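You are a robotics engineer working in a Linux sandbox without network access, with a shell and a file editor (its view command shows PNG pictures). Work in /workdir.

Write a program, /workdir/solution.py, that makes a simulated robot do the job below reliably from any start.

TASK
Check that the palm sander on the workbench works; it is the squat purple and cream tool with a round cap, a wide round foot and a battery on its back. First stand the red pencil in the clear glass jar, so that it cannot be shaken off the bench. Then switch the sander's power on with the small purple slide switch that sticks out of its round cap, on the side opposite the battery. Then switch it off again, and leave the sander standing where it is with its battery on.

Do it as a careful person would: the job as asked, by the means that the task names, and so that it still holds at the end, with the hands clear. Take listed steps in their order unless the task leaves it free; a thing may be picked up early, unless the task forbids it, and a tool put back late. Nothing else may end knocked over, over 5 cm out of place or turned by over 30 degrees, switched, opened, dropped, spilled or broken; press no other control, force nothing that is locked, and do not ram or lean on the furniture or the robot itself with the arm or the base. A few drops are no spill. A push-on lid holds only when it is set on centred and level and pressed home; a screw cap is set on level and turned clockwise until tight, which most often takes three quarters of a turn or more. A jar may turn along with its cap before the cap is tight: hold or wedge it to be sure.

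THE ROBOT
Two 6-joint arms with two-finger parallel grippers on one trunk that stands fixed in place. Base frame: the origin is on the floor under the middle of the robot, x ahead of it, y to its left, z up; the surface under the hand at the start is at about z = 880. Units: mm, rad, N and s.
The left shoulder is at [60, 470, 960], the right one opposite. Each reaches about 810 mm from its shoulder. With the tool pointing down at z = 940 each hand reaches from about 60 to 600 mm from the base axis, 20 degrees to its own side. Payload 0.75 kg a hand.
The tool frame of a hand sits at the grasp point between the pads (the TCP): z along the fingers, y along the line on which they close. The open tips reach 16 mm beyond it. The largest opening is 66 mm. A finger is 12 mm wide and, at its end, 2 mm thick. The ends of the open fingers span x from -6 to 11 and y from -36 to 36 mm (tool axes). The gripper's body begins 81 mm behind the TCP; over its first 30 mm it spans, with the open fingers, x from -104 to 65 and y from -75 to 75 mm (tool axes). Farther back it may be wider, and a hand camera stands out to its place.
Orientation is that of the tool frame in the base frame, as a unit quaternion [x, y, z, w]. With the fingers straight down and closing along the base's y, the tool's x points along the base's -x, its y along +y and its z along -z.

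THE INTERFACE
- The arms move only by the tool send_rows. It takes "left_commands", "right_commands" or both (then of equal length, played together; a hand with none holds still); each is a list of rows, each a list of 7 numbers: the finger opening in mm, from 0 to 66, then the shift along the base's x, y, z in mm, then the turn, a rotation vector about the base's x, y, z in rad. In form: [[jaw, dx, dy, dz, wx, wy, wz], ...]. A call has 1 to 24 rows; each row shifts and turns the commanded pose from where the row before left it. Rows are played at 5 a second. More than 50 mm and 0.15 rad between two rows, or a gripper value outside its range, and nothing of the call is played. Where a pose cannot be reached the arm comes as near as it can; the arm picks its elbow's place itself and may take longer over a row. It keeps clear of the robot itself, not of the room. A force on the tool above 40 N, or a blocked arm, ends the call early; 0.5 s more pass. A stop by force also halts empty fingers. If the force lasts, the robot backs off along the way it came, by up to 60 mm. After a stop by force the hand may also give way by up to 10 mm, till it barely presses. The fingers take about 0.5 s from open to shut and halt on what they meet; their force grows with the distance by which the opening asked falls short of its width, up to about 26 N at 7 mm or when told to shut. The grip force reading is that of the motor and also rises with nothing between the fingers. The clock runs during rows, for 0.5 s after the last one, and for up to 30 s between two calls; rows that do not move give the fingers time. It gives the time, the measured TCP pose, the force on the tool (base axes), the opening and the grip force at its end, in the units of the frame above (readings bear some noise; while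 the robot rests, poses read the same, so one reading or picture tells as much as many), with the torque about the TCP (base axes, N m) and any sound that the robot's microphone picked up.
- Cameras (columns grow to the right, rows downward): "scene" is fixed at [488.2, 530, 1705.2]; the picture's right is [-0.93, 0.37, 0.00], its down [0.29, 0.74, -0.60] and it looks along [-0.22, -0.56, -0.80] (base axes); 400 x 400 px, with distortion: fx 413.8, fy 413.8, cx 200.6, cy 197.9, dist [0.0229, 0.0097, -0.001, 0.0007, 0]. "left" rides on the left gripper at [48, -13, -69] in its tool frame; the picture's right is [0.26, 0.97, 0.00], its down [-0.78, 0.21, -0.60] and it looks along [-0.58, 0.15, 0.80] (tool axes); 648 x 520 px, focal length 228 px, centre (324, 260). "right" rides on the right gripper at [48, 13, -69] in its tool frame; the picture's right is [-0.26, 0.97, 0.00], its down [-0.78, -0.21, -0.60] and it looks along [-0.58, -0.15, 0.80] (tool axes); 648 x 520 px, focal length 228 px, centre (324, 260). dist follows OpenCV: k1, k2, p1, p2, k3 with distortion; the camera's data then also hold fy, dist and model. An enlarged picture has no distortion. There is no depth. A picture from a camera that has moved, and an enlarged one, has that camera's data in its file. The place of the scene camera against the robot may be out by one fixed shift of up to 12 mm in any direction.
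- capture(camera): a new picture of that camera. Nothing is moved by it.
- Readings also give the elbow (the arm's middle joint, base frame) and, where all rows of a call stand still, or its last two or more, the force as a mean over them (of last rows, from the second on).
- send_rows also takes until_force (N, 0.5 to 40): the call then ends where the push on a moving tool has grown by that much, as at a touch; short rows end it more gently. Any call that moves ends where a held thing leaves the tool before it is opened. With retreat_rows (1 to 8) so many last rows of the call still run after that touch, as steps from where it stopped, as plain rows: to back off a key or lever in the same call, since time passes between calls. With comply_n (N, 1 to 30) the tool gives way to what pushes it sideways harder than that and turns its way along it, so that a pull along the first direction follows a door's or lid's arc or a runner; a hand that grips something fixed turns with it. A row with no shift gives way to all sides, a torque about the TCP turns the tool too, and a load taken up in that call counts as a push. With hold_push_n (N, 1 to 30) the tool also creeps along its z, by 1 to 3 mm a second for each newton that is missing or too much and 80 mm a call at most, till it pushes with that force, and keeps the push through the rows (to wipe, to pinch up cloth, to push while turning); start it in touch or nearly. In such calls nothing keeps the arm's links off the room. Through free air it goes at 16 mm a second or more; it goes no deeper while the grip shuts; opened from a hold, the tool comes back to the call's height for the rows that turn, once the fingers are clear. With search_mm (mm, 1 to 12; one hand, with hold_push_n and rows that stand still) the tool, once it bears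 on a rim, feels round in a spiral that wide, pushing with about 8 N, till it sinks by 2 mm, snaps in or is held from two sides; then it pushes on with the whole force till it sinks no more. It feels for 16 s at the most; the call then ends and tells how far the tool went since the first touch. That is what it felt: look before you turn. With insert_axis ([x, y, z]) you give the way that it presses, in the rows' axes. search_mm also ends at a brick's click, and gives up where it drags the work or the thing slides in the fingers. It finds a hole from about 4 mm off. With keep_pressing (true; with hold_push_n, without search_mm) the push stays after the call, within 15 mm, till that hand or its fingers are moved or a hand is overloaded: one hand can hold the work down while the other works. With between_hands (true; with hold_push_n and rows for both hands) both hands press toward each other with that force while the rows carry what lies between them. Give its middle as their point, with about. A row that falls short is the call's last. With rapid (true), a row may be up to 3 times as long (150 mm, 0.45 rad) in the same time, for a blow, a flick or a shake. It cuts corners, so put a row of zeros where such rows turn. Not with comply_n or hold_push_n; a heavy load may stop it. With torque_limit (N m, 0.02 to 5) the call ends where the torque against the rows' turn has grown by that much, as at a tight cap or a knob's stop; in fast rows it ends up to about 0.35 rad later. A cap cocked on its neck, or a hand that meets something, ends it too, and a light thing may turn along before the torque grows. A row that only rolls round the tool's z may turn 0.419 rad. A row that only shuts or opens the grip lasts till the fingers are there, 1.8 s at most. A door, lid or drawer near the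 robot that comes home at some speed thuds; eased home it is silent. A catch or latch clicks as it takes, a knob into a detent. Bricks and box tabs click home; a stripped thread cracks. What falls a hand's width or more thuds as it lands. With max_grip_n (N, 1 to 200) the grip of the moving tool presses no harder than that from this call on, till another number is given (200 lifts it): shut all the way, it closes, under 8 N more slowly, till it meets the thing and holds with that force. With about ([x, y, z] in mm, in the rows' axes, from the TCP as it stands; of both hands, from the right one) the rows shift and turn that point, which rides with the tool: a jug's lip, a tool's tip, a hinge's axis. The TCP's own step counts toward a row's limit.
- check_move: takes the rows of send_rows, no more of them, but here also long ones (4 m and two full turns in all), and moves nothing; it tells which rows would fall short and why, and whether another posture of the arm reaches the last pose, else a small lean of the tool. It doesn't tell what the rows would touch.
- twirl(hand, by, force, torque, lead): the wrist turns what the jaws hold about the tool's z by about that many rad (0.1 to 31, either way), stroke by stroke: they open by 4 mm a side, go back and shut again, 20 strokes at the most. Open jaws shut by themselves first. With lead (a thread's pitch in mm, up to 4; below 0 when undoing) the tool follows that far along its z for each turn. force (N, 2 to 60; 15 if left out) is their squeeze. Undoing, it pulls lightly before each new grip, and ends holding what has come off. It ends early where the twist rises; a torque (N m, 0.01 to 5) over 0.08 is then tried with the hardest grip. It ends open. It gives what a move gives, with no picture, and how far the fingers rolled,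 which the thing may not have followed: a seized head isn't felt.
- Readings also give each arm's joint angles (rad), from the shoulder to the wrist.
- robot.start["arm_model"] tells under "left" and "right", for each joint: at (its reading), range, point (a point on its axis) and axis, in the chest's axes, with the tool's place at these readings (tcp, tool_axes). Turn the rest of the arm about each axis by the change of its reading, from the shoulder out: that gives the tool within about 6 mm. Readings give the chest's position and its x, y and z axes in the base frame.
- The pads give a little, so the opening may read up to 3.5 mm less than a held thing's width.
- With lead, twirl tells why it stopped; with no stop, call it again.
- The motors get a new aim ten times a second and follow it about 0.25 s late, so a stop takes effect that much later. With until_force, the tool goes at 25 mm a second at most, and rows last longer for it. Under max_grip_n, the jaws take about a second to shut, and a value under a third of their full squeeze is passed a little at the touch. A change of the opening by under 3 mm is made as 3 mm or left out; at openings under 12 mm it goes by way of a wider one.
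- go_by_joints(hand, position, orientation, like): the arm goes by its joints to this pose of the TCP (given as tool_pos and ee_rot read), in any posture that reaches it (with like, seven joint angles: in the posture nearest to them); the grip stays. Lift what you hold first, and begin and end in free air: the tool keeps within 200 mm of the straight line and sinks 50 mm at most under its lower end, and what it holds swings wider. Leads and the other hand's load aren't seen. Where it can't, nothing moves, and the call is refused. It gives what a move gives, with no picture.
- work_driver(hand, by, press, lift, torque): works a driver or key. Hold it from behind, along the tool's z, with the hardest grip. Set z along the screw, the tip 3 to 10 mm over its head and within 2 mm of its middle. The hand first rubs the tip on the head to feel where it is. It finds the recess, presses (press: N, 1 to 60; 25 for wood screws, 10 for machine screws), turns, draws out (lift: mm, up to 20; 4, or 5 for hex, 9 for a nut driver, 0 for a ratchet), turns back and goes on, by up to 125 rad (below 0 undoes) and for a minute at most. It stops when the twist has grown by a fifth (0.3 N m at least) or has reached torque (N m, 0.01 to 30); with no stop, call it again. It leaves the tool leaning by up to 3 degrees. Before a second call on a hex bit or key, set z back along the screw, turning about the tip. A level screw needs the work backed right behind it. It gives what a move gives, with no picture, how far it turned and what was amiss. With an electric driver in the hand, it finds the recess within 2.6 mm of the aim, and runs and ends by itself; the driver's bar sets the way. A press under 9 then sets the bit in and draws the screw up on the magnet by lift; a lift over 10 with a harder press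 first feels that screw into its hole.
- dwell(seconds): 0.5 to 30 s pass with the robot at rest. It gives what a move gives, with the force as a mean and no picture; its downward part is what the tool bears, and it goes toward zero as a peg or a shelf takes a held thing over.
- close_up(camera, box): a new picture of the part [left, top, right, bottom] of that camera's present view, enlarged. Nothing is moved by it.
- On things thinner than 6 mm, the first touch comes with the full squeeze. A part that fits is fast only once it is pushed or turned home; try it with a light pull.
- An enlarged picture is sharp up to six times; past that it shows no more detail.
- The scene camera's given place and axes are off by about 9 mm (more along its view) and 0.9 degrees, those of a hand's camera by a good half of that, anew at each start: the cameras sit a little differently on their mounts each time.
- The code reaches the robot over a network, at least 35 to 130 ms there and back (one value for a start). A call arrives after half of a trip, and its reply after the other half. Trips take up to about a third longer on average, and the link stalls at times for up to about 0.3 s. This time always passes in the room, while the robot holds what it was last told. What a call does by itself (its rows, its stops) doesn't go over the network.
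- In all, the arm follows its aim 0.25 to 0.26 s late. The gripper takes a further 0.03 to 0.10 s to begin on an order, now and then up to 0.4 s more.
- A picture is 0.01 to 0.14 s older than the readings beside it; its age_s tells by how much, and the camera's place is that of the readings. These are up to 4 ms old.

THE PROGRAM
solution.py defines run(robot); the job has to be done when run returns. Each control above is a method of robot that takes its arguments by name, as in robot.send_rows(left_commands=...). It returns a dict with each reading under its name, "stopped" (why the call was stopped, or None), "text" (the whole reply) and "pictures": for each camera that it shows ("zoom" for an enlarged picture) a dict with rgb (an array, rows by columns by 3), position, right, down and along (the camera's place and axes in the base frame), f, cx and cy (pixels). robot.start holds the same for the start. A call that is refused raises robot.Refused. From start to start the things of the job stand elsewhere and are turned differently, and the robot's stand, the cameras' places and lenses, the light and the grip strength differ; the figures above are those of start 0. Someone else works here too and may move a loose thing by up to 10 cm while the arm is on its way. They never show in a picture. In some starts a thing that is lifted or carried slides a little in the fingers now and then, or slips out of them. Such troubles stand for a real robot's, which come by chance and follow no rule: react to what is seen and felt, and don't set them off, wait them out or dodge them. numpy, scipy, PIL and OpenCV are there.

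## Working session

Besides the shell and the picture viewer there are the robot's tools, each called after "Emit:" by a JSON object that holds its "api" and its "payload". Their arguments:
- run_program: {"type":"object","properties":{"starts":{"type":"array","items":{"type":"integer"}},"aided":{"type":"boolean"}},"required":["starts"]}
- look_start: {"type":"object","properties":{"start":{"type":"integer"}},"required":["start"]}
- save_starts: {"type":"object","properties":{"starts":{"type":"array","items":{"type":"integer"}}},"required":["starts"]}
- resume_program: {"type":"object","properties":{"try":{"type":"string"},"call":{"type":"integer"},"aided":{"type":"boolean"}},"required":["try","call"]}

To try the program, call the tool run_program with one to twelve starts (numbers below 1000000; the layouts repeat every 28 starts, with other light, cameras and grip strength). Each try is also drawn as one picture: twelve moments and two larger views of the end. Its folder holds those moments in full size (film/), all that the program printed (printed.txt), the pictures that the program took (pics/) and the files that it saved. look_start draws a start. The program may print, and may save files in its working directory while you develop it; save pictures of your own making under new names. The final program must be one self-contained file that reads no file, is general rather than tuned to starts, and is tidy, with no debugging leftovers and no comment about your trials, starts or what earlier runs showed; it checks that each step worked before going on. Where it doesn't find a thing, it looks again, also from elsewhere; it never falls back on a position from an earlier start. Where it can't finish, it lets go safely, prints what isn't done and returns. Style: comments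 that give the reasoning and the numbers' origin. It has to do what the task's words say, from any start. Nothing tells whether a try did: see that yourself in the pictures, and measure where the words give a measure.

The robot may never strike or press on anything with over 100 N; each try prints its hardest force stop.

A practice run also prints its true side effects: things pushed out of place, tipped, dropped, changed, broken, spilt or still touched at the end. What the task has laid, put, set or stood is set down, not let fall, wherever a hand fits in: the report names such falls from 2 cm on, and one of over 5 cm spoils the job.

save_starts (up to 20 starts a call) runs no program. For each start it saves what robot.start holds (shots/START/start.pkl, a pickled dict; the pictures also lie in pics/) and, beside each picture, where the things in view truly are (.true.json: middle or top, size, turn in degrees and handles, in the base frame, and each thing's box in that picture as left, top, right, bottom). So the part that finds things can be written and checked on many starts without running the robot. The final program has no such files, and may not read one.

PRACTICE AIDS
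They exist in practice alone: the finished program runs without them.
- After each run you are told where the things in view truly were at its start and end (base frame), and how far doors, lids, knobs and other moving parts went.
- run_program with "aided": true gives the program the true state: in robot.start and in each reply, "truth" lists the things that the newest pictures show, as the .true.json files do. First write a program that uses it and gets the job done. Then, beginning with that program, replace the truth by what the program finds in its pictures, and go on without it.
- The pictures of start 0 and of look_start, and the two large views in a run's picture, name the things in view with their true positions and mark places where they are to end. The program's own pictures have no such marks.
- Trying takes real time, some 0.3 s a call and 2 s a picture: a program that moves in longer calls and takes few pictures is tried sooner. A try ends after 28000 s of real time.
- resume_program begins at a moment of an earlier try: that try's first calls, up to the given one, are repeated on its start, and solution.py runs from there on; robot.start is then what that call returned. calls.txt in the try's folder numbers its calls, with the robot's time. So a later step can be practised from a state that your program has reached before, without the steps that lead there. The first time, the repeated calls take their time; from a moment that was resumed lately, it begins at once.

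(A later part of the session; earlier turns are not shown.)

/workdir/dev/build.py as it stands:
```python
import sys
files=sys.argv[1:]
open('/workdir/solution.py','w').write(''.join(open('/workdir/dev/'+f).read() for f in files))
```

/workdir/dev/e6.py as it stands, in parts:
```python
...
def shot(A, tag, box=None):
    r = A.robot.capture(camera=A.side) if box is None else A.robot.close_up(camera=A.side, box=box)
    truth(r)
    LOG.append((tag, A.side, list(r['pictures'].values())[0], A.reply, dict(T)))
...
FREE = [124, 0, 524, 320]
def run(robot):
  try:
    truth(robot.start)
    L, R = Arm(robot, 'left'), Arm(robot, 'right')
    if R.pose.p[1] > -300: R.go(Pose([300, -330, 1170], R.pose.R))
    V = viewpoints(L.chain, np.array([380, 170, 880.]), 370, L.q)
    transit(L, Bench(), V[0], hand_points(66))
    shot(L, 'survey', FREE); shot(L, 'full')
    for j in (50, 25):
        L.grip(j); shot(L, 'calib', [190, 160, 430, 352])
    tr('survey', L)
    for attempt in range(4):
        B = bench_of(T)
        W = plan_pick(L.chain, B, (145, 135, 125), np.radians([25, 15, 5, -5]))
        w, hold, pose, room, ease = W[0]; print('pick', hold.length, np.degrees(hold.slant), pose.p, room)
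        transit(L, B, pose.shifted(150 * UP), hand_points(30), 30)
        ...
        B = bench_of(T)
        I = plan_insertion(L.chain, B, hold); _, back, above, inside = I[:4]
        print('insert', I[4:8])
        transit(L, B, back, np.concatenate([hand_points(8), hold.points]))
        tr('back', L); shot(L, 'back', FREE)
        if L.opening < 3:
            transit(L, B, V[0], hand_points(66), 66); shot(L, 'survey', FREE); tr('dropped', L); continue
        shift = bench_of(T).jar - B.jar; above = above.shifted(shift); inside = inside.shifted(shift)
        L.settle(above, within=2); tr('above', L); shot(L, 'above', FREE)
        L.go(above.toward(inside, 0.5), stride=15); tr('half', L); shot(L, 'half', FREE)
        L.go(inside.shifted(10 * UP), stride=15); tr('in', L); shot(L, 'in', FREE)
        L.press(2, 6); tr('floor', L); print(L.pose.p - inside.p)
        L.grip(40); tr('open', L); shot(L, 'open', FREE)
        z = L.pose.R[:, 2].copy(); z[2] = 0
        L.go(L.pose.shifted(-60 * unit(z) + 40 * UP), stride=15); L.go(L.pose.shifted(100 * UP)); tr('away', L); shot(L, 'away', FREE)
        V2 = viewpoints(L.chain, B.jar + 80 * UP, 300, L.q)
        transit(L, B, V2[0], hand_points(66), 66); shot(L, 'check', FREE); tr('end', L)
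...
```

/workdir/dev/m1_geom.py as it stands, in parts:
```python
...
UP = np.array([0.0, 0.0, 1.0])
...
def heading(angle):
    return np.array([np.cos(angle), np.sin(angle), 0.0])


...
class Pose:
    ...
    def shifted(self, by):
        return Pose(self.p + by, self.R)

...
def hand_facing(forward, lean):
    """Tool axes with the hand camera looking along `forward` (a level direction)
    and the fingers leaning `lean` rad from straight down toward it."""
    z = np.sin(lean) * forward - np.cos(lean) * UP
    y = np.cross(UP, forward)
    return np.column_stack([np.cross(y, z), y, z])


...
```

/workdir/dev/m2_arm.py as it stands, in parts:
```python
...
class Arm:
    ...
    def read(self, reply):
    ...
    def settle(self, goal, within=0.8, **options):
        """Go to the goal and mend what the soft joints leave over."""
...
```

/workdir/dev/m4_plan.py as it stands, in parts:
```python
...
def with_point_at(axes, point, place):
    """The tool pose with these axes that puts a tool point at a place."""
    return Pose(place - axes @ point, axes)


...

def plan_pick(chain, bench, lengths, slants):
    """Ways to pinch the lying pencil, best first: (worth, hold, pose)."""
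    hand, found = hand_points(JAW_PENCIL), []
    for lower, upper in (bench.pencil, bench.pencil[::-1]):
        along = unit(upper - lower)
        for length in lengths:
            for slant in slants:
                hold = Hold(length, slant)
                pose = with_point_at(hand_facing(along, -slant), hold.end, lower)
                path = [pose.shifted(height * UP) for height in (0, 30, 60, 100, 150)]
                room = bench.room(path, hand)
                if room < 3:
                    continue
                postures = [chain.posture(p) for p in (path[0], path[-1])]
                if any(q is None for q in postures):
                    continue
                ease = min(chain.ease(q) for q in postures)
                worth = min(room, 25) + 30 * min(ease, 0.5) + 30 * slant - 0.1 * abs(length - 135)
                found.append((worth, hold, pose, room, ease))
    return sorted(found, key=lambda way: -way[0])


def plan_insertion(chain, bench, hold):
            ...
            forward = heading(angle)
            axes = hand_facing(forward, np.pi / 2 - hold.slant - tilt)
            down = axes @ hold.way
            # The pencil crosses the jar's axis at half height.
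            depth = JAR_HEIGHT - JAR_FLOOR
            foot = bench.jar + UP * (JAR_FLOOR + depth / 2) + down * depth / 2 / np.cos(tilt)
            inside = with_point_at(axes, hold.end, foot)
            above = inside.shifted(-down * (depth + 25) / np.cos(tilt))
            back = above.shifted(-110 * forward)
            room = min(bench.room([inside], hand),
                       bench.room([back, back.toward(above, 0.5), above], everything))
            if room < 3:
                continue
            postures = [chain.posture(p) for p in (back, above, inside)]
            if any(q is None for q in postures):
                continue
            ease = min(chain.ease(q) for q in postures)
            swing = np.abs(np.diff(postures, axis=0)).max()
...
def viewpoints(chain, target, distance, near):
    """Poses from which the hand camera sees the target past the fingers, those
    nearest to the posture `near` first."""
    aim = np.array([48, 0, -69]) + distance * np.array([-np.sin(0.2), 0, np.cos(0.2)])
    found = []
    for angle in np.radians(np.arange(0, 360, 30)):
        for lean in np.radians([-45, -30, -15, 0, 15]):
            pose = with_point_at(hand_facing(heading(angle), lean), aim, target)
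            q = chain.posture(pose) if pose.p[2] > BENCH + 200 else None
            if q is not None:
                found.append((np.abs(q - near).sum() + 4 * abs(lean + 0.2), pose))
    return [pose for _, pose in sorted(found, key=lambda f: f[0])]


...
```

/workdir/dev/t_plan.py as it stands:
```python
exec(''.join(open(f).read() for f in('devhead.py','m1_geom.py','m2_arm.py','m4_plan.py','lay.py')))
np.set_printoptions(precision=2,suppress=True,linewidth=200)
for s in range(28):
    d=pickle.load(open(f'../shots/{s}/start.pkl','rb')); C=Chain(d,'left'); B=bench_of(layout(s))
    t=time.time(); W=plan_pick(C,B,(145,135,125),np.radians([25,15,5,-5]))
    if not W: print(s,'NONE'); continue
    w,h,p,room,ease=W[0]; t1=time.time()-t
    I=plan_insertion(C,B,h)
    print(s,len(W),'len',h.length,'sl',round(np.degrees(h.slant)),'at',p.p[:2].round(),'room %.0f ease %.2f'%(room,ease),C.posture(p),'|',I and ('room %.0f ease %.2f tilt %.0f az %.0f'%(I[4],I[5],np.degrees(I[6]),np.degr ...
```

View /workdir/pics/m.png

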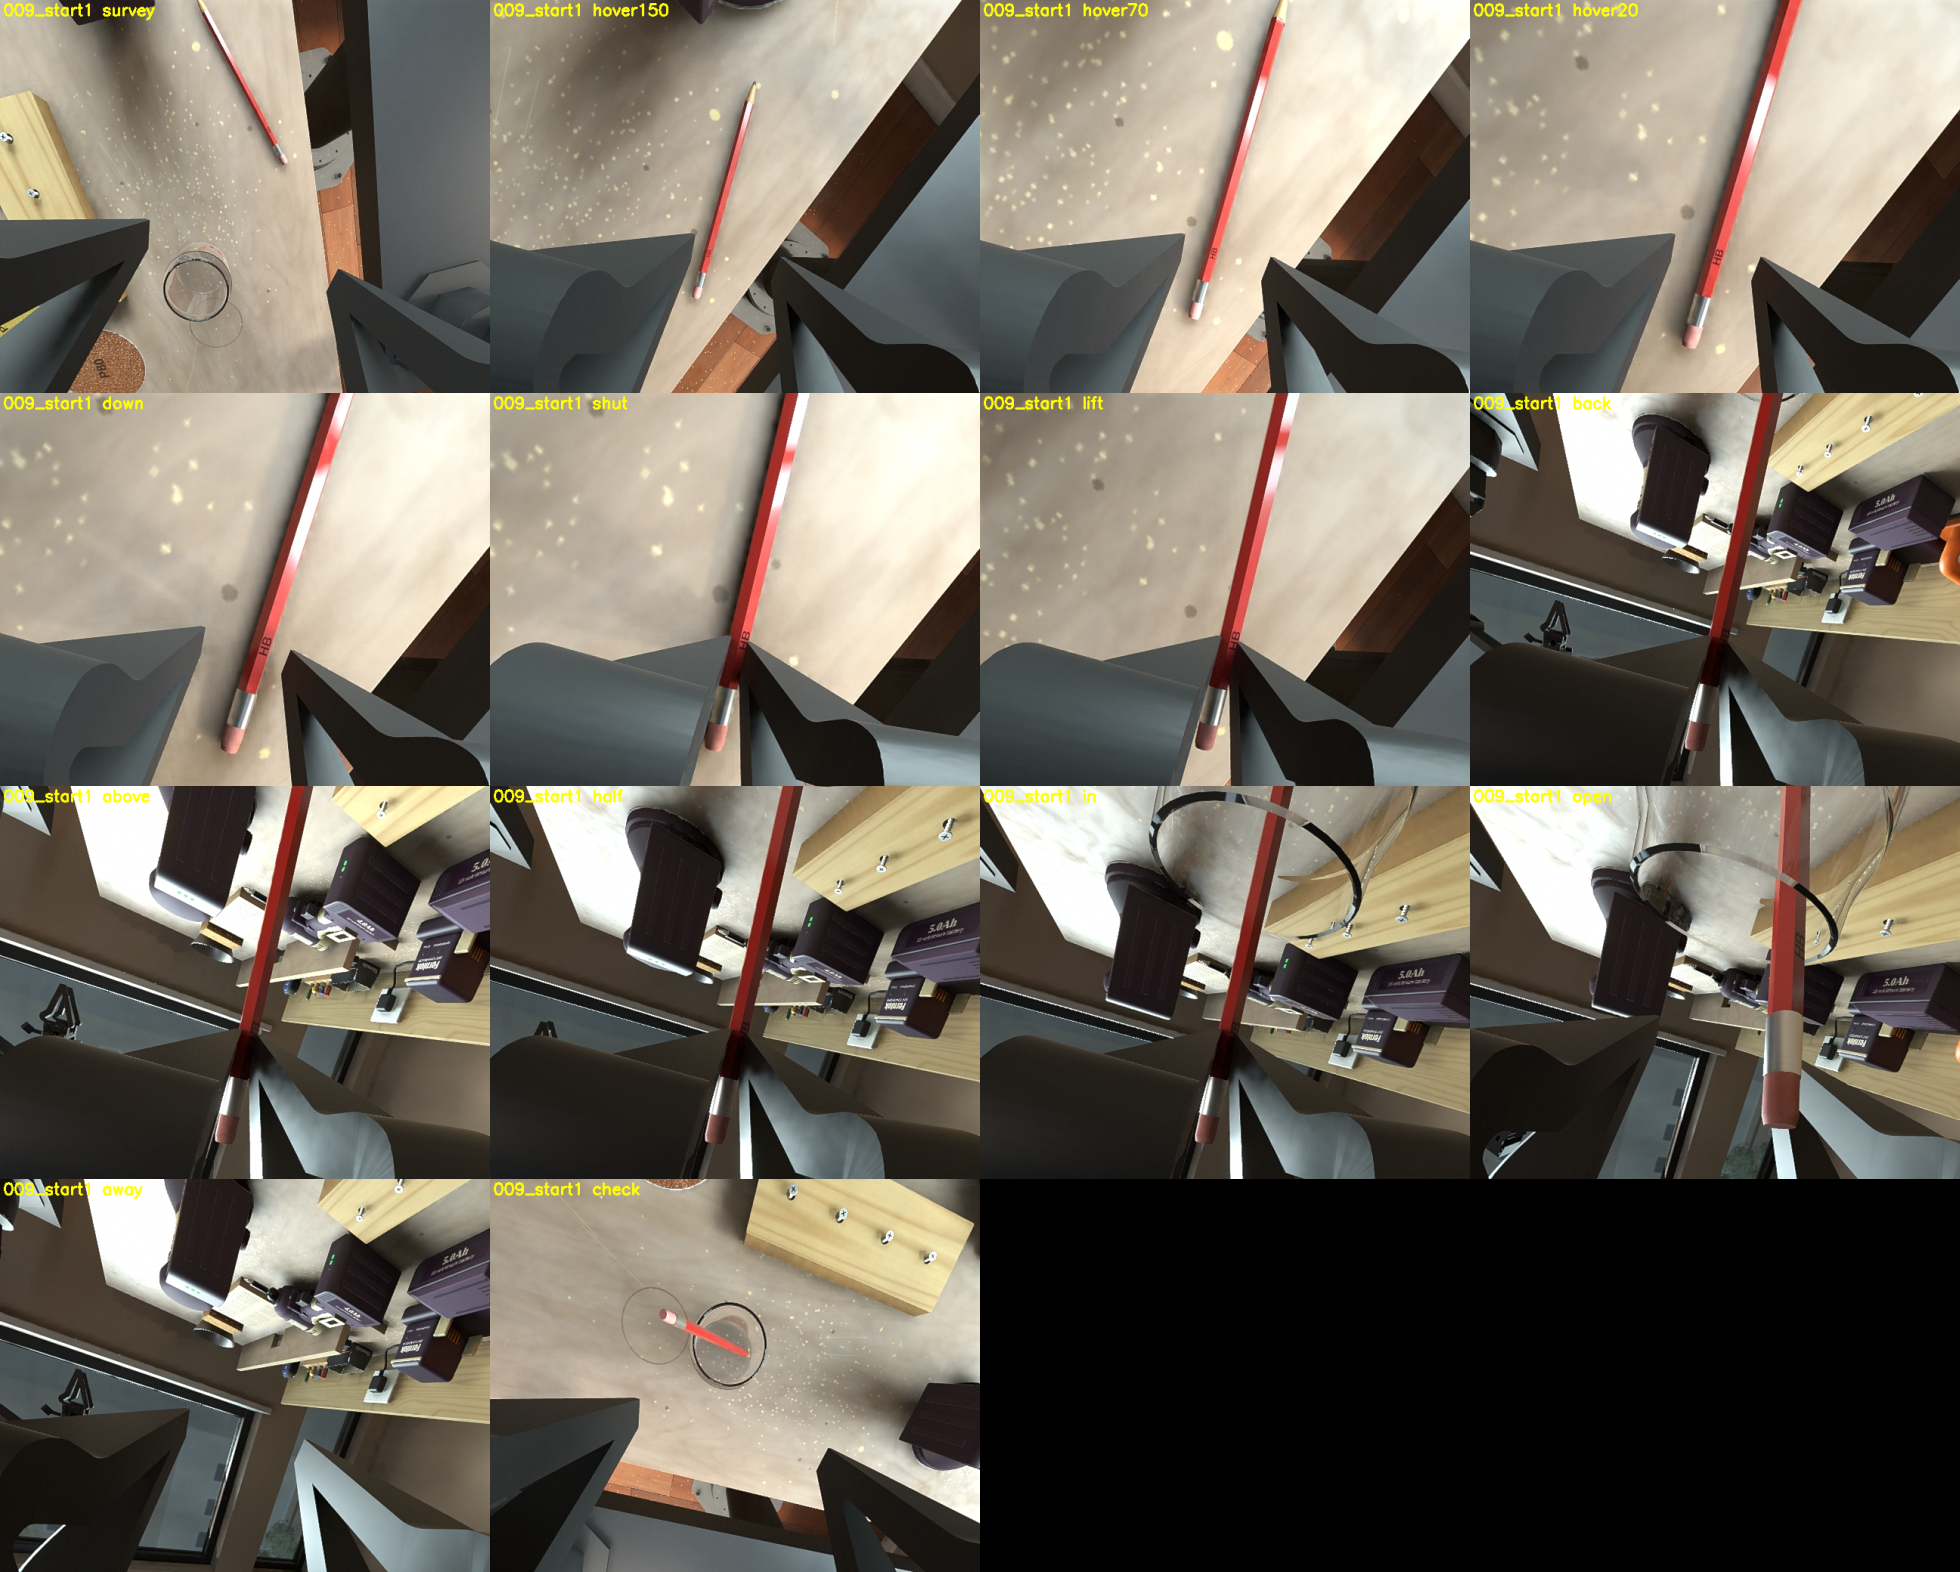

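```bash
cd /workdir/dev; python3 - <<'E'
s=open('m4_plan.py').read()
s=s.replace('''            back = above.shifted(-110 * forward)
''','''            back = aimed(hand_facing(forward, np.radians(30)), bench.jar + 70 * UP, 290, 0.1)
''')
s=s.replace('''def plan_pick(''','''def aimed(axes, target, distance, angle=0.2):
    """The pose with these axes whose camera has the target that far away and `angle`
    rad from the fingers' direction; from -0.2 to 0.45 rad the view is free of them."""
    aim = np.array([48, 0, -69]) + distance * np.array([-np.sin(angle), 0, np.cos(angle)])
    return with_point_at(axes, aim, target)


def plan_pick(''')
s=s.replace('''    aim = np.array([48, 0, -69]) + distance * np.array([-np.sin(0.2), 0, np.cos(0.2)])
    found''','''    found''').replace("pose = with_point_at(hand_facing(heading(angle), lean), aim, target)","pose = aimed(hand_facing(heading(angle), lean), target, distance)")
open('m4_plan.py','w').write(s)
s=open('e6.py').read()
s=s.replace('''    V = viewpoints(L.chain, np.array([380, 170, 880.]), 370, L.q)
''','''    V = [aimed(hand_facing(heading(np.pi), np.radians(-20)), np.array([400, 160, 880.]), 390)]
''').replace("shot(L, 'survey', FREE); shot(L, 'full')","shot(L, 'survey', [64, 0, 584, 416])")
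s=s.replace("        L.settle(above, within=2);","        L.settle(above, within=2);")
open('e6.py','w').write(s)
E
python3 t_plan.py | cut -d'|' -f2; python3 build.py devhead.py m1_geom.py m2_arm.py m4_plan.py e6.py
```

```text
 ('room 17 ease 0.56 tilt 0 az -75', array([-0.03, -0.02,  1.39,  0.51,  1.63, -1.27])) 0.0 0.4
 ('room 17 ease 0.61 tilt 0 az -75', array([ 0.06, -0.05,  1.42,  0.49,  1.59, -1.19])) 0.0 0.4
 ('room 17 ease 0.67 tilt 0 az -90', array([ 0.54,  0.08,  1.26,  0.44,  1.52, -0.99])) 0.1 0.3
 ('room 17 ease 0.60 tilt 0 az -90', array([ 0.4 ,  0.15,  1.17,  0.48,  1.6 , -1.1 ])) 0.0 0.3
 ('room 16 ease 0.60 tilt 0 az -90', array([ 0.43,  0.19,  1.11,  0.47,  1.6 , -1.07])) 0.1 0.2
 ('room 17 ease 0.56 tilt 0 az -90', array([ 0.36,  0.2 ,  1.09,  0.49,  1.63, -1.13])) 0.1 0.3
 ('room 17 ease 0.55 tilt 0 az -105', array([ 0.43, -0.16,  1.54,  0.52,  1.65, -1.33])) 0.0 0.5
 ('room 17 ease 0.58 tilt 0 az -75', array([-0.01, -0.08,  1.45,  0.51,  1.62, -1.26])) 0.1 0.5
 ('room 17 ease 0.53 tilt 0 az -90', array([ 0.33,  0.25,  1.03,  0.49,  1.66, -1.14])) 0.1 0.2
 ('room 17 ease 0.59 tilt 0 az -90', array([ 0.32,  0.07,  1.27,  0.49,  1.61, -1.18])) 0.0 0.3
 ('room 17 ease 0.52 tilt 0 az -105', array([ 0.46,  0.09,  1.25,  0.51,  1.68, -1.29])) 0.1 0.3
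 ('room 18 ease 0.54 tilt 0 az -75', array([ 0.03,  0.18,  1.12,  0.5 ,  1.66, -1.19])) 0.0 0.3
 ('room 17 ease 0.66 tilt 0 az -90', array([ 0.51,  0.11,  1.22,  0.45,  1.54, -1.01])) 0.0 0.2
 ('room 17 ease 0.57 tilt 0 az -90', array([ 0.32,  0.14,  1.19,  0.49,  1.63, -1.17])) 0.1 0.3
 ('room 17 ease 0.62 tilt 0 az -90', array([ 0.36, -0.03,  1.4 ,  0.49,  1.57, -1.16])) 0.0 0.3
 ('room 17 ease 0.62 tilt 0 az -90', array([ 0.38,  0.05,  1.3 ,  0.48,  1.58, -1.13])) 0.0 0.3
 ('room 17 ease 0.54 tilt 0 az -90', array([ 0.38,  0.29,  0.97,  0.48,  1.66, -1.09])) 0.0 0.2
 ('room 17 ease 0.67 tilt 0 az -90', array([ 0.5 ,  0.05,  1.3 ,  0.45,  1.53, -1.03])) 0.1 0.2
 ('room 16 ease 0.57 tilt 0 az -90', array([ 0.31,  0.09,  1.25,  0.5 ,  1.63, -1.19])) 0.1 0.3
 ('room 16 ease 0.45 tilt 0 az -75', array([-0.21,  0.09,  1.24,  0.53,  1.75, -1.41])) 0.0 0.4
 ('room 17 ease 0.62 tilt 0 az -75', array([ 0.06, -0.25,  1.62,  0.49,  1.58, -1.2 ])) 0.0 0.6
 ('room 17 ease 0.48 tilt 0 az -75', array([-0.19, -0.01,  1.37,  0.53,  1.72, -1.41])) 0.0 0.5
 ('room 17 ease 0.53 tilt 0 az -75', array([ 0.46,  0.32,  0.93,  0.38,  1.54, -0.79])) 0.1 0.2
 ('room 17 ease 0.51 tilt 0 az -90', array([ 0.11, -0.08,  1.45,  0.52,  1.69, -1.38])) 0.0 0.5
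 ('room 17 ease 0.54 tilt 0 az -90', array([ 0.45,  0.35,  0.88,  0.47,  1.66, -1.02])) 0.1 0.2
 ('room 13 ease 0.56 tilt 0 az -90', array([ 0.28,  0.09,  1.25,  0.5 ,  1.64, -1.22])) 0.0 0.3
 ('room 17 ease 0.59 tilt 0 az -90', array([ 0.26, -0.13,  1.51,  0.5 ,  1.61, -1.25])) 0.0 0.4
 ('room 17 ease 0.66 tilt 0 az -75', array([ 0.29,  0.13,  1.19,  0.44,  1.53, -0.98])) 0.1 0.2
```

Emit:
{"api": "run_program", "payload": {"starts": [100,101,102,103,104,105,106,107], "aided": true}}

```text
start 100: the program ran to its end; ended at 76 s after 78 calls; force stops 0; side effects: none; picture: runs/010_start100/film.png
truly, at the start (base frame, mm): pencil middle [361.0, 186.0, 884.0], turned 79.0 degrees; glass brush jar middle [457.0, 117.0, 934.0], turned 21.0 degrees; sander switch middle [496.0, -125.0, 1002.0], slid to 0.0 (shut 0.0, open 9.0); four amp hour battery middle [500.0, -5.0, 972.0], turned -90.0 degrees; palm sander middle [502.0, -80.0, 951.0], turned -90.0 degrees; medium sanding disc middle [500.0, -80.0, 881.0], turned -90.0 degrees
truly, at the end (base frame, mm): pencil middle [450.0, 97.0, 969.0], turned -114.0 degrees; glass brush jar middle [457.0, 117.0, 934.0], turned 21.0 degrees; sander switch middle [496.0, -125.0, 1002.0], slid to 0.0 (shut 0.0, open 9.0); four amp hour battery middle [500.0, -5.0, 972.0], turned -90.0 degrees; palm sander middle [502.0, -80.0, 951.0], turned -90.0 degrees; second cleat screw middle [642.0, 186.0, 909.0], slid to 8.0 (shut 0.0, open 8.0); third cleat screw middle [642.0, 134.0, 909.0], slid to 8.0 (shut 0.0, open 8.0); first cleat screw middle [642.0, 238.0, 909.0], slid to 8.0 (shut 0.0, open 8.0); fourth cleat screw middle [642.0, 82.0, 909.0], slid to 8.0 (shut 0.0, open 8.0); pine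 cleat middle [642.0, 160.0, 894.0], turned -90.0 degrees; medium sanding disc middle [500.0, -80.0, 881.0], turned -90.0 degrees
truly, parts that move: sander switch slides from 0 (shut) to 9 (open) mm: 0 at the start, 0 to 0 on the way, 0 at the end; left workbench drawer slides from 0 (shut) to 380 (open) mm: 0 at the start, 0 to 0 on the way, 0 at the end; middle workbench drawer slides from 0 (shut) to 380 (open) mm: 0 at the start, 0 to 0 on the way, 0 at the end; third cleat screw slides from 0 (shut) to 8 (open) mm: 8 at the start, 8 to 8 on the way, 8 at the end; fourth cleat screw slides from 0 (shut) to 8 (open) mm: 8 at the start, 8 to 8 on the way, 8 at the end; purple driver trigger slides from 0 (shut) to 8 (open) mm: -0 at the start, -0 to -0 on the way, -0 at the end; purple driver bit turns from 0 (shut) to 360 (open) degrees: -0 at the start, -0 to -0 on the way, -0 at the end; second cleat screw slides from 0 (shut) to 8 (open) mm: 8 at the start, 8 to 8 on the way, 8 at the end
   settle left [ 0.2 -0.1  2.4] 0.3 [  8. -40.  42. -15. -42.  -6.] [3.9, -0.6, -5.0]
back 52.4 [('pencil', [455.0, 226.0, 1103.0], -90.0, 59), ('glass brush jar', [457.0, 117.0, 934.0], 21.0, 0), ('palm sander', [502.0, -80.0, 951.0], -90.0, 0)] tool [ 457.2  210.2 1152.1] open 6.0 [3.9, -0.6, -5.0] None []
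   settle left [  1.8   0.8 -13.5] 2.1 [  7. -47.  22.   1. -30. -18.] [12.0, -3.8, 5.3]
   settle left [-2.5  1.9  7.8] 1.0 [ 10. -35.  27.   0. -39. -14.] [0.4, -2.4, -6.6]
   settle left [-2.7  0.2  2.2] 0.3 [  7. -23.  17.   1. -32. -14.] [3.2, 0.7, 4.7]
   settle left [ 0.  -0.3  2.1] 0.2 [  7. -23.  22.  -0. -34. -14.] [-15.2, 3.8, -5.1]
   settle left [ 0.5  0.2 -1. ] 0.2 [  7. -23.  17.  -3. -30. -10.] [5.4, -0.6, 5.5]
above 58.5 [('pencil', [458.0, 114.0, 1106.0], 84.0, 93), ('glass brush jar', [457.0, 117.0, 934.0], 21.0, 0), ('palm sander', [502.0, -80.0, 951.0], -90.0, 0)] tool [ 457.5  126.8 1154.8] open 6.0 [5.4, -0.6, 5.5] None []
half 60.4 [('pencil', [457.0, 117.0, 1041.0], 83.0, 92), ('glass brush jar', [457.0, 117.0, 934.0], 21.0, 0), ('palm sander', [502.0, -80.0, 951.0], -90.0, 0)] tool [ 455.   128.6 1091.2] open 6.0 [1.4, -0.1, 5.4] None []
in 62.1 [('pencil', [459.0, 117.0, 989.0], 82.0, 92), ('glass brush jar', [457.0, 117.0, 934.0], 21.0, 0), ('palm sander', [502.0, -80.0, 951.0], -90.0, 0)] tool [ 455.9  128.3 1040.9] open 6.0 [1.9, 1.1, 6.3] None []
floor 64.0 [('pencil', [459.0, 117.0, 976.0], 80.0, 92), ('glass brush jar', [457.0, 117.0, 934.0], 21.0, 0), ('palm sander', [502.0, -80.0, 951.0], -90.0, 0)] tool [ 455.8  128.1 1028.4] open 6.0 [2.4, 0.4, 4.9] None []
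[-1.2  1.5 -1.4]
open 65.4 [('pencil', [450.0, 97.0, 969.0], -114.0, 78), ('glass brush jar', [457.0, 117.0, 934.0], 21.0, 0), ('palm sander', [502.0, -80.0, 951.0], -90.0, 0)] tool [ 456.   127.5 1027.2] open 40.1 [-0.1, 1.5, 3.9] None []
away 69.0 [('pencil', [450.0, 97.0, 969.0], -114.0, 78), ('glass brush jar', [457.0, 117.0, 934.0], 21.0, 0), ('palm sander', [502.0, -80.0, 951.0], -90.0, 0)] tool [ 460.3  184.5 1168.9] open 40.1 [0.2, 0.7, -7.2] None []
transit lift 0 21
   settle left [-4.7 -1.5  0.3] 1.9 [ -7. -25.  28.  16. -45.  -9.] [0.1, -1.3, 2.7]
   settle left [-0.9  0.7 -0.6] 0.3 [ -7. -25.  27.  16. -49. -10.] [-1.1, -0.5, 1.7]
end 75.9 [('pencil', [450.0, 97.0, 969.0], -114.0, 78), ('glass brush jar', [457.0, 117.0, 934.0], 21.0, 0), ('palm sander', [502.0, -80.0, 951.0], -90.0, 0)] tool [ 367.4  168.9 1160.1] open 66.0 [-1.1, -0.5, 1.7] None []

start 101: the program ran to its end; ended at 63 s after 64 calls; force stops 0; side effects: none; picture: runs/010_start101/film.png
truly, at the start (base frame, mm): pencil middle [370.0, 232.0, 884.0], turned -123.0 degrees; glass brush jar middle [383.0, 101.0, 934.0], turned -83.0 degrees; sander switch middle [396.0, -125.0, 1002.0], slid to 0.0 (shut 0.0, open 9.0); four amp hour battery middle [400.0, -5.0, 972.0], turned -90.0 degrees; palm sander middle [402.0, -80.0, 951.0], turned -90.0 degrees; medium sanding disc middle [400.0, -80.0, 881.0], turned -90.0 degrees; purple driver bit middle [555.0, -184.0, 909.0], turned to -0.0 degrees (shut 0.0, open 360.0); coarse sanding disc middle [580.0, 365.0, 881.0], turned -95.0 degrees; thick pine board middle [590.0, 590.0, 897.0], turned -87.0 degrees; purple driver trigger middle [611.0, -136.0, 911.0], slid to -0.0 (shut 0.0, open 8.0)
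truly, at the end (base frame, mm): pencil middle [388.0, 118.0, 966.0], turned -92.0 degrees; glass brush jar middle [383.0, 101.0, 934.0], turned -83.0 degrees; sander switch middle [396.0, -125.0, 1002.0], slid to 0.0 (shut 0.0, open 9.0); four amp hour battery middle [400.0, -5.0, 972.0], turned -90.0 degrees; palm sander middle [402.0, -80.0, 951.0], turned -90.0 degrees; third cleat screw middle [542.0, 134.0, 909.0], slid to 8.0 (shut 0.0, open 8.0); second cleat screw middle [542.0, 186.0, 909.0], slid to 8.0 (shut 0.0, open 8.0); fourth cleat screw middle [542.0, 82.0, 909.0], slid to 8.0 (shut 0.0, open 8.0); pine cleat middle [542.0, 160.0, 894.0], turned -90.0 degrees; first cleat screw middle [542.0, 238.0, 909.0], slid to 8.0 (shut 0.0, open 8.0); medium sanding disc middle [400.0, -80.0, 881.0], turned -90.0 degrees; purple driver bit middle [555.0, -184.0, 909.0], turned to -0.0 degrees (shut 0.0, open 360.0); pencilled plywood panel middle [580.0, -350.0, 889.0], turned -92.0 degrees; sanding block middle [560.0, -507.0, 895.0], turned -6.0 degrees
truly, parts that move: sander switch slides from 0 (shut) to 9 (open) mm: 0 at the start, 0 to 0 on the way, 0 at the end; purple driver bit turns from 0 (shut) to 360 (open) degrees: -0 at the start, -0 to -0 on the way, -0 at the end; purple driver trigger slides from 0 (shut) to 8 (open) mm: -0 at the start, -0 to -0 on the way, -0 at the end; third cleat screw slides from 0 (shut) to 8 (open) mm: 8 at the start, 8 to 8 on the way, 8 at the end; fourth cleat screw slides from 0 (shut) to 8 (open) mm: 8 at the start, 8 to 8 on the way, 8 at the end; left workbench drawer slides from 0 (shut) to 380 (open) mm: 0 at the start, 0 to 0 on the way, 0 at the end; second cleat screw slides from 0 (shut) to 8 (open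) mm: 8 at the start, 8 to 8 on the way, 8 at the end; middle workbench drawer slides from 0 (shut) to 380 (open) mm: 0 at the start, 0 to 0 on the way, 0 at the end
036.0], -119.0, 23), ('glass brush jar', [383.0, 101.0, 934.0], -83.0, 0), ('palm sander', [402.0, -80.0, 951.0], -90.0, 0)] tool [ 401.   279.9 1043.1] open 5.5 [-1.6, -1.2, -8.9] None []
insert (np.float64(16.998471383644738), np.float64(0.6702461595375446), np.float64(0.0), np.float64(-1.5707963267948966))
transit lift 0 22
   settle left [2.3 1.6 0.7] 1.0 [  5. -15.  -5.  -4.  -1.   1.] [-0.2, 0.4, -8.9]
back 43.6 [('pencil', [382.0, 206.0, 1102.0], 95.0, 65), ('glass brush jar', [383.0, 101.0, 934.0], -83.0, 0), ('palm sander', [402.0, -80.0, 951.0], -90.0, 0)] tool [ 385.3  195.9 1150.4] open 5.5 [-0.2, 0.4, -8.9] None []
   settle left [ 0.  -0.5 -1.1] 0.6 [  7. -21.  -4. -12.  -8.  12.] [2.9, -0.3, 5.6]
above 45.7 [('pencil', [389.0, 95.0, 1110.0], -108.0, 97), ('glass brush jar', [383.0, 101.0, 934.0], -83.0, 0), ('palm sander', [402.0, -80.0, 951.0], -90.0, 0)] tool [ 383.   110.1 1154.7] open 5.5 [2.9, -0.3, 5.6] None []
half 47.5 [('pencil', [390.0, 97.0, 1046.0], -112.0, 96), ('glass brush jar', [383.0, 101.0, 934.0], -83.0, 0), ('palm sander', [402.0, -80.0, 951.0], -90.0, 0)] tool [ 381.4  108.8 1093.5] open 5.5 [2.0, 0.3, 6.1] None []
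in 49.2 [('pencil', [392.0, 102.0, 991.0], -111.0, 95), ('glass brush jar', [383.0, 101.0, 934.0], -83.0, 0), ('palm sander', [402.0, -80.0, 951.0], -90.0, 0)] tool [ 381.2  112.5 1041.9] open 5.5 [1.7, -0.9, 6.5] None []
floor 51.0 [('pencil', [392.0, 103.0, 980.0], -113.0, 95), ('glass brush jar', [383.0, 101.0, 934.0], -83.0, 0), ('palm sander', [402.0, -80.0, 951.0], -90.0, 0)] tool [ 381.1  112.6 1031.7] open 5.5 [2.3, -1.3, 6.5] None []
[-1.9  2.   1.9]
open 52.4 [('pencil', [388.0, 118.0, 966.0], -92.0, 104), ('glass brush jar', [383.0, 101.0, 934.0], -83.0, 0), ('palm sander', [402.0, -80.0, 951.0], -90.0, 0)] tool [ 381.2  112.5 1031.2] open 40.5 [1.6, 0.3, 5.6] None []
away 56.0 [('pencil', [388.0, 118.0, 966.0], -92.0, 104), ('glass brush jar', [383.0, 101.0, 934.0], -83.0, 0), ('palm sander', [402.0, -80.0, 951.0], -90.0, 0)] tool [ 378.5  173.5 1171.4] open 40.5 [0.1, 0.8, -8.4] None []
transit lift 0 21
   settle left [ 1.2 -3.2  1.1] 0.4 [ -1. -19.   8.  -5. -21.   3.] [6.2, -13.4, 11.1]
   settle left [ 0.6 -0.4  1.4] 0.3 [  1. -23.  18.  -9. -26.  12.] [6.4, -12.5, 10.3]
end 62.8 [('pencil', [388.0, 118.0, 966.0], -92.0, 104), ('glass brush jar', [383.0, 101.0, 934.0], -83.0, 0), ('palm sander', [402.0, -80.0, 951.0], -90.0, 0)] tool [ 294.9  151.8 1162.1] open 66.0 [6.4, -12.5, 10.3] None []

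start 102: the program ran to its end; ended at 67 s after 66 calls; force stops 0; side effects: none; picture: runs/010_start102/film.png
truly, at the start (base frame, mm): pencil middle [315.0, 196.0, 884.0], turned -114.0 degrees; glass brush jar middle [421.0, 163.0, 934.0], turned 146.0 degrees; sander switch middle [446.0, -175.0, 1002.0], slid to 0.0 (shut 0.0, open 9.0); four amp hour battery middle [450.0, -55.0, 972.0], turned -90.0 degrees; palm sander middle [452.0, -130.0, 951.0], turned -90.0 degrees; medium sanding disc middle [450.0, -130.0, 881.0], turned -90.0 degrees; thick pine board middle [640.0, 540.0, 897.0], turned -87.0 degrees; purple driver bit middle [605.0, -234.0, 909.0], turned to -0.0 degrees (shut 0.0, open 360.0)
truly, at the end (base frame, mm): pencil middle [404.0, 159.0, 966.0], turned 5.0 degrees; glass brush jar middle [421.0, 163.0, 934.0], turned 146.0 degrees; sander switch middle [446.0, -175.0, 1002.0], slid to 0.0 (shut 0.0, open 9.0); four amp hour battery middle [450.0, -55.0, 972.0], turned -90.0 degrees; first cleat screw middle [592.0, 188.0, 909.0], slid to 8.0 (shut 0.0, open 8.0); palm sander middle [452.0, -130.0, 951.0], turned -90.0 degrees; second cleat screw middle [592.0, 136.0, 909.0], slid to 8.0 (shut 0.0, open 8.0); pine cleat middle [592.0, 110.0, 894.0], turned -90.0 degrees; medium sanding disc middle [450.0, -130.0, 881.0], turned -90.0 degrees; coarse sanding disc middle [630.0, 315.0, 881.0], turned -95.0 degrees; purple driver bit middle [605.0, -234.0, 909.0], turned to -0.0 degrees (shut 0.0, open 360.0); pencilled plywood panel middle [630.0, -400.0, 889.0], turned -92.0 degrees
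truly, parts that move: sander switch slides from 0 (shut) to 9 (open) mm: 0 at the start, 0 to 0 on the way, 0 at the end; purple driver bit turns from 0 (shut) to 360 (open) degrees: -0 at the start, -0 to -0 on the way, -0 at the end; second cleat screw slides from 0 (shut) to 8 (open) mm: 8 at the start, 8 to 8 on the way, 8 at the end; third cleat screw slides from 0 (shut) to 8 (open) mm: 8 at the start, 8 to 8 on the way, 8 at the end; fourth cleat screw slides from 0 (shut) to 8 (open) mm: 8 at the start, 8 to 8 on the way, 8 at the end; left workbench drawer slides from 0 (shut) to 380 (open) mm: 0 at the start, 0 to 0 on the way, 0 at the end; middle workbench drawer slides from 0 (shut) to 380 (open) mm: 0 at the start, 0 to 0 on the way, 0 at the end; first cleat screw slides from 0 (shut) to 8 (open) mm: 8 at the start, 8 to 8 on the way, 8 at the end
, -10.1] None []
insert (np.float64(16.398677651722917), np.float64(0.5739696869160589), np.float64(0.0), np.float64(-1.5707963267948966))
transit lift 0 24
   settle left [ 3.6 -1.7 -1.7] 1.3 [  1. -13.  -7.  -7.  -0.  -1.] [0.8, 0.5, -6.9]
   settle left [ 0.5 -1.3  1. ] 0.6 [ -1.  -9. -10.  -7.  10.   0.] [12.1, -3.3, 3.3]
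back 45.9 [('pencil', [425.0, 280.0, 1089.0], 85.0, 54), ('glass brush jar', [421.0, 163.0, 934.0], 146.0, 0), ('palm sander', [452.0, -130.0, 951.0], -90.0, 0)] tool [ 421.5  255.  1150.7] open 5.9 [12.1, -3.3, 3.3] None []
   settle left [ 1.   1.3 -3.9] 0.9 [  3. -19.  -4.  -0.  -3.   0.] [5.8, 0.3, 7.5]
   settle left [-1.9 -0.  -0.9] 0.2 [  2. -15. -14.  -4.  -3.   0.] [17.2, -5.1, 5.7]
   settle left [-0.1  1.   1. ] 0.4 [  5. -11. -18.  -9.  -3.   7.] [-13.9, 3.6, -7.6]
above 50.2 [('pencil', [423.0, 159.0, 1101.0], 9.0, 89), ('glass brush jar', [421.0, 163.0, 934.0], 146.0, 0), ('palm sander', [452.0, -130.0, 951.0], -90.0, 0)] tool [ 420.9  173.6 1166.8] open 5.9 [-13.9, 3.6, -7.6] None []
half 52.1 [('pencil', [422.0, 156.0, 1040.0], 13.0, 89), ('glass brush jar', [421.0, 163.0, 934.0], 146.0, 0), ('palm sander', [452.0, -130.0, 951.0], -90.0, 0)] tool [ 420.   170.5 1105.9] open 5.9 [3.5, 1.0, 7.3] None []
in 53.8 [('pencil', [422.0, 159.0, 983.0], 20.0, 89), ('glass brush jar', [421.0, 163.0, 934.0], 146.0, 0), ('palm sander', [452.0, -130.0, 951.0], -90.0, 0)] tool [ 420.7  173.3 1050.1] open 5.9 [4.1, -0.7, 6.4] None []
floor 55.8 [('pencil', [422.0, 159.0, 974.0], 19.0, 89), ('glass brush jar', [421.0, 163.0, 934.0], 146.0, 0), ('palm sander', [452.0, -130.0, 951.0], -90.0, 0)] tool [ 420.7  173.5 1040.1] open 5.9 [3.2, -0.7, 6.9] None []
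[-0.3  0.9  0.3]
open 57.2 [('pencil', [404.0, 159.0, 966.0], 5.0, 90), ('glass brush jar', [421.0, 163.0, 934.0], 146.0, 0), ('palm sander', [452.0, -130.0, 951.0], -90.0, 0)] tool [ 420.7  173.9 1038.2] open 39.8 [4.7, -0.4, 5.5] None []
away 60.9 [('pencil', [404.0, 159.0, 966.0], 5.0, 90), ('glass brush jar', [421.0, 163.0, 934.0], 146.0, 0), ('palm sander', [452.0, -130.0, 951.0], -90.0, 0)] tool [ 422.8  233.7 1178.5] open 39.8 [-1.7, -1.3, -8.6] None []
transit lift 0 22
   settle left [-0.3 -1.9  0.2] 0.7 [ -4. -30.  22.  -2. -27.  -4.] [11.3, -13.1, 13.9]
end 67.1 [('pencil', [404.0, 159.0, 966.0], 5.0, 90), ('glass brush jar', [421.0, 163.0, 934.0], 146.0, 0), ('palm sander', [452.0, -130.0, 951.0], -90.0, 0)] tool [ 380.   184.6 1180.6] open 65.9 [11.3, -13.1, 13.9] None []

start 103: the program ran to its end; ended at 66 s after 67 calls; force stops 0; side effects: none; picture: runs/010_start103/film.png
truly, at the start (base frame, mm): pencil middle [442.0, 199.0, 884.0], turned 36.0 degrees; glass brush jar middle [481.0, 363.0, 934.0], turned -25.0 degrees; four amp hour battery middle [450.0, 145.0, 972.0], turned -90.0 degrees; palm sander middle [452.0, 70.0, 951.0], turned -90.0 degrees; medium sanding disc middle [450.0, 70.0, 881.0], turned -90.0 degrees; steel parts dish middle [625.0, -485.0, 901.0], turned -90.0 degrees; sanding block middle [610.0, -357.0, 895.0], turned -6.0 degrees; pine cleat middle [592.0, 310.0, 894.0], turned -90.0 degrees
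truly, at the end (base frame, mm): pencil middle [448.0, 341.0, 884.0], turned -87.0 degrees; glass brush jar middle [492.0, 348.0, 934.0], turned -18.0 degrees; four amp hour battery middle [450.0, 145.0, 972.0], turned -90.0 degrees; second cleat screw middle [592.0, 336.0, 909.0], slid to 8.0 (shut 0.0, open 8.0); first cleat screw middle [592.0, 388.0, 909.0], slid to 8.0 (shut 0.0, open 8.0); third cleat screw middle [592.0, 284.0, 909.0], slid to 8.0 (shut 0.0, open 8.0); pine cleat middle [592.0, 310.0, 894.0], turned -90.0 degrees; fourth cleat screw middle [592.0, 232.0, 909.0], slid to 8.0 (shut 0.0, open 8.0); palm sander middle [452.0, 70.0, 951.0], turned -90.0 degrees; coarse sanding disc middle [630.0, 515.0, 881.0], turned -95.0 degrees; medium sanding disc middle [450.0, 70.0, 881.0], turned -90.0 degrees; four amp hour battery middle [679.0, 138.0, 917.0], turned -90.0 degrees; steel parts dish middle [625.0, -485.0, 901.0], turned -90.0 degrees; sanding block middle [610.0, -357.0, 895.0], turned -6.0 degrees; fine sanding disc middle [730.0, 410.0, 881.0], turned -70.0 degrees; five amp hour battery middle [763.0, 249.0, 906.0], turned 93.0 degrees
truly, parts that move: purple driver bit turns from 0 (shut) to 360 (open) degrees: -0 at the start, -0 to -0 on the way, -0 at the end; sander switch slides from 0 (shut) to 9 (open) mm: 0 at the start, 0 to 0 on the way, 0 at the end; purple driver trigger slides from 0 (shut) to 8 (open) mm: -0 at the start, -0 to -0 on the way, -0 at the end; middle workbench drawer slides from 0 (shut) to 380 (open) mm: 0 at the start, 0 to 0 on the way, 0 at the end; left workbench drawer slides from 0 (shut) to 380 (open) mm: 0 at the start, 0 to 0 on the way, 0 at the end; third cleat screw slides from 0 (shut) to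 8 (open) mm: 8 at the start, 8 to 8 on the way, 8 at the end; second cleat screw slides from 0 (shut) to 8 (open) mm: 8 at the start, 8 to 8 on the way, 8 at the end; first cleat screw slides from 0 (shut) to 8 (open) mm: 8 at the start, 8 to 8 on the way, 8 at the end
  settle left [0.9 0.7 5.3] 1.3 [ 10. -32.  19. -10. -26.  -3.] [19.2, 5.3, 11.3]
   settle left [-0.7 -1.1  1. ] 0.3 [  8. -34.  24. -11. -34.  -7.] [19.9, 6.2, 11.4]
back 42.5 [('pencil', [444.0, 499.0, 1097.0], -76.0, 40), ('glass brush jar', [481.0, 363.0, 934.0], -25.0, 0), ('palm sander', [452.0, 70.0, 951.0], -90.0, 0)] tool [ 456.2  452.  1150.7] open 5.3 [19.9, 6.2, 11.4] None []
   settle left [-2.5 -1.3 -1.4] 1.3 [  5. -16.   9.   4. -15. -16.] [1.0, 2.5, 5.4]
   settle left [-0.4  0.1 -1. ] 0.3 [  6. -19.  10.   6. -21. -15.] [-12.9, -4.5, -4.7]
above 46.4 [('pencil', [473.0, 356.0, 1078.0], -74.0, 86), ('glass brush jar', [487.0, 347.0, 940.0], -24.0, 17), ('palm sander', [452.0, 70.0, 951.0], -90.0, 0)] tool [ 477.6  374.4 1161. ] open 5.3 [-12.9, -4.5, -4.7] None []
half 48.3 [('pencil', [469.0, 359.0, 1017.0], -70.0, 83), ('glass brush jar', [500.0, 332.0, 941.0], -21.0, 35), ('palm sander', [452.0, 70.0, 951.0], -90.0, 0)] tool [ 477.3  375.5 1099.4] open 5.3 [1.9, 2.3, 6.5] None []
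in 50.0 [('pencil', [466.0, 363.0, 965.0], -76.0, 80), ('glass brush jar', [497.0, 345.0, 937.0], -18.0, 7), ('palm sander', [452.0, 70.0, 951.0], -90.0, 0)] tool [ 477.6  375.4 1045.8] open 5.3 [1.7, 2.8, 5.6] None []
floor 51.8 [('pencil', [467.0, 363.0, 965.0], -76.0, 80), ('glass brush jar', [498.0, 345.0, 937.0], -18.0, 7), ('palm sander', [452.0, 70.0, 951.0], -90.0, 0)] tool [ 478.3  375.4 1045.5] open 5.3 [0.2, 2.4, 8.2] None []
[0.3 1.1 9.5]
open 53.2 [('pencil', [448.0, 341.0, 884.0], -87.0, 68), ('glass brush jar', [492.0, 348.0, 934.0], -18.0, 0), ('palm sander', [452.0, 70.0, 951.0], -90.0, 0)] tool [ 478.3  375.2 1043.7] open 40.3 [1.2, 1.5, 4.6] None []
away 56.9 [('pencil', [448.0, 341.0, 884.0], -87.0, 68), ('glass brush jar', [492.0, 348.0, 934.0], -18.0, 0), ('palm sander', [452.0, 70.0, 951.0], -90.0, 0)] tool [ 466.1  433.6 1180.9] open 40.3 [1.2, -2.0, -8.8] None []
transit lift 0 20
   settle left [-1.9  0.2  5.5] 1.2 [  7. -33.  33.  -1. -33.   5.] [-7.1, 3.1, -4.4]
   settle left [-0.7  0.2 -3.4] 0.6 [  7. -29.  17.  -5. -26.  11.] [-2.5, 0.9, 1.0]
   settle left [-1.7  0.9  2.7] 0.3 [  8. -27.  25.  -7. -37.   9.] [-16.4, 7.8, -15.8]
   settle left [ 0.5  0.5 -0.3] 0.2 [  8. -26.  21.  -4. -32.   8.] [3.4, -1.4, 9.4]
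end 65.5 [('pencil', [448.0, 341.0, 884.0], -87.0, 68), ('glass brush jar', [492.0, 348.0, 934.0], -18.0, 0), ('palm sander', [452.0, 70.0, 951.0], -90.0, 0)] tool [ 440.8  340.  1180.1] open 66.0 [3.4, -1.4, 9.4] None []

start 104: the program ran to its end; ended at 79 s after 100 calls; force stops 0; side effects: none; picture: runs/010_start104/film.png
truly, at the start (base frame, mm): pencil middle [269.0, 217.0, 884.0], turned 62.0 degrees; glass brush jar middle [389.0, 267.0, 934.0], turned -89.0 degrees; sander switch middle [396.0, -75.0, 1002.0], slid to 0.0 (shut 0.0, open 9.0); four amp hour battery middle [400.0, 45.0, 972.0], turned -90.0 degrees; palm sander middle [402.0, -30.0, 951.0], turned -90.0 degrees; sanding block middle [560.0, -457.0, 895.0], turned -6.0 degrees; pine cleat middle [542.0, 210.0, 894.0], turned -90.0 degrees; medium sanding disc middle [400.0, -30.0, 881.0], turned -90.0 degrees; steel parts dish middle [575.0, -585.0, 901.0], turned -90.0 degrees; pencilled plywood panel middle [580.0, -300.0, 889.0], turned -92.0 degrees; four amp hour battery middle [629.0, 38.0, 917.0], turned -90.0 degrees
truly, at the end (base frame, mm): pencil middle [381.0, 277.0, 961.0], turned -92.0 degrees; glass brush jar middle [389.0, 267.0, 934.0], turned -89.0 degrees; sander switch middle [396.0, -75.0, 1002.0], slid to 0.0 (shut 0.0, open 9.0); four amp hour battery middle [400.0, 45.0, 972.0], turned -90.0 degrees; first cleat screw middle [542.0, 288.0, 909.0], slid to 8.0 (shut 0.0, open 8.0); second cleat screw middle [542.0, 236.0, 909.0], slid to 8.0 (shut 0.0, open 8.0); third cleat screw middle [542.0, 184.0, 909.0], slid to 8.0 (shut 0.0, open 8.0); pine cleat middle [542.0, 210.0, 894.0], turned -90.0 degrees; fourth cleat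 screw middle [542.0, 132.0, 909.0], slid to 8.0 (shut 0.0, open 8.0); sanding block middle [560.0, -457.0, 895.0], turned -6.0 degrees; palm sander middle [402.0, -30.0, 951.0], turned -90.0 degrees; steel parts dish middle [575.0, -585.0, 901.0], turned -90.0 degrees; coarse sanding disc middle [580.0, 415.0, 881.0], turned -95.0 degrees; pencilled plywood panel middle [580.0, -300.0, 889.0], turned -92.0 degrees; medium sanding disc middle [400.0, -30.0, 881.0], turned -90.0 degrees
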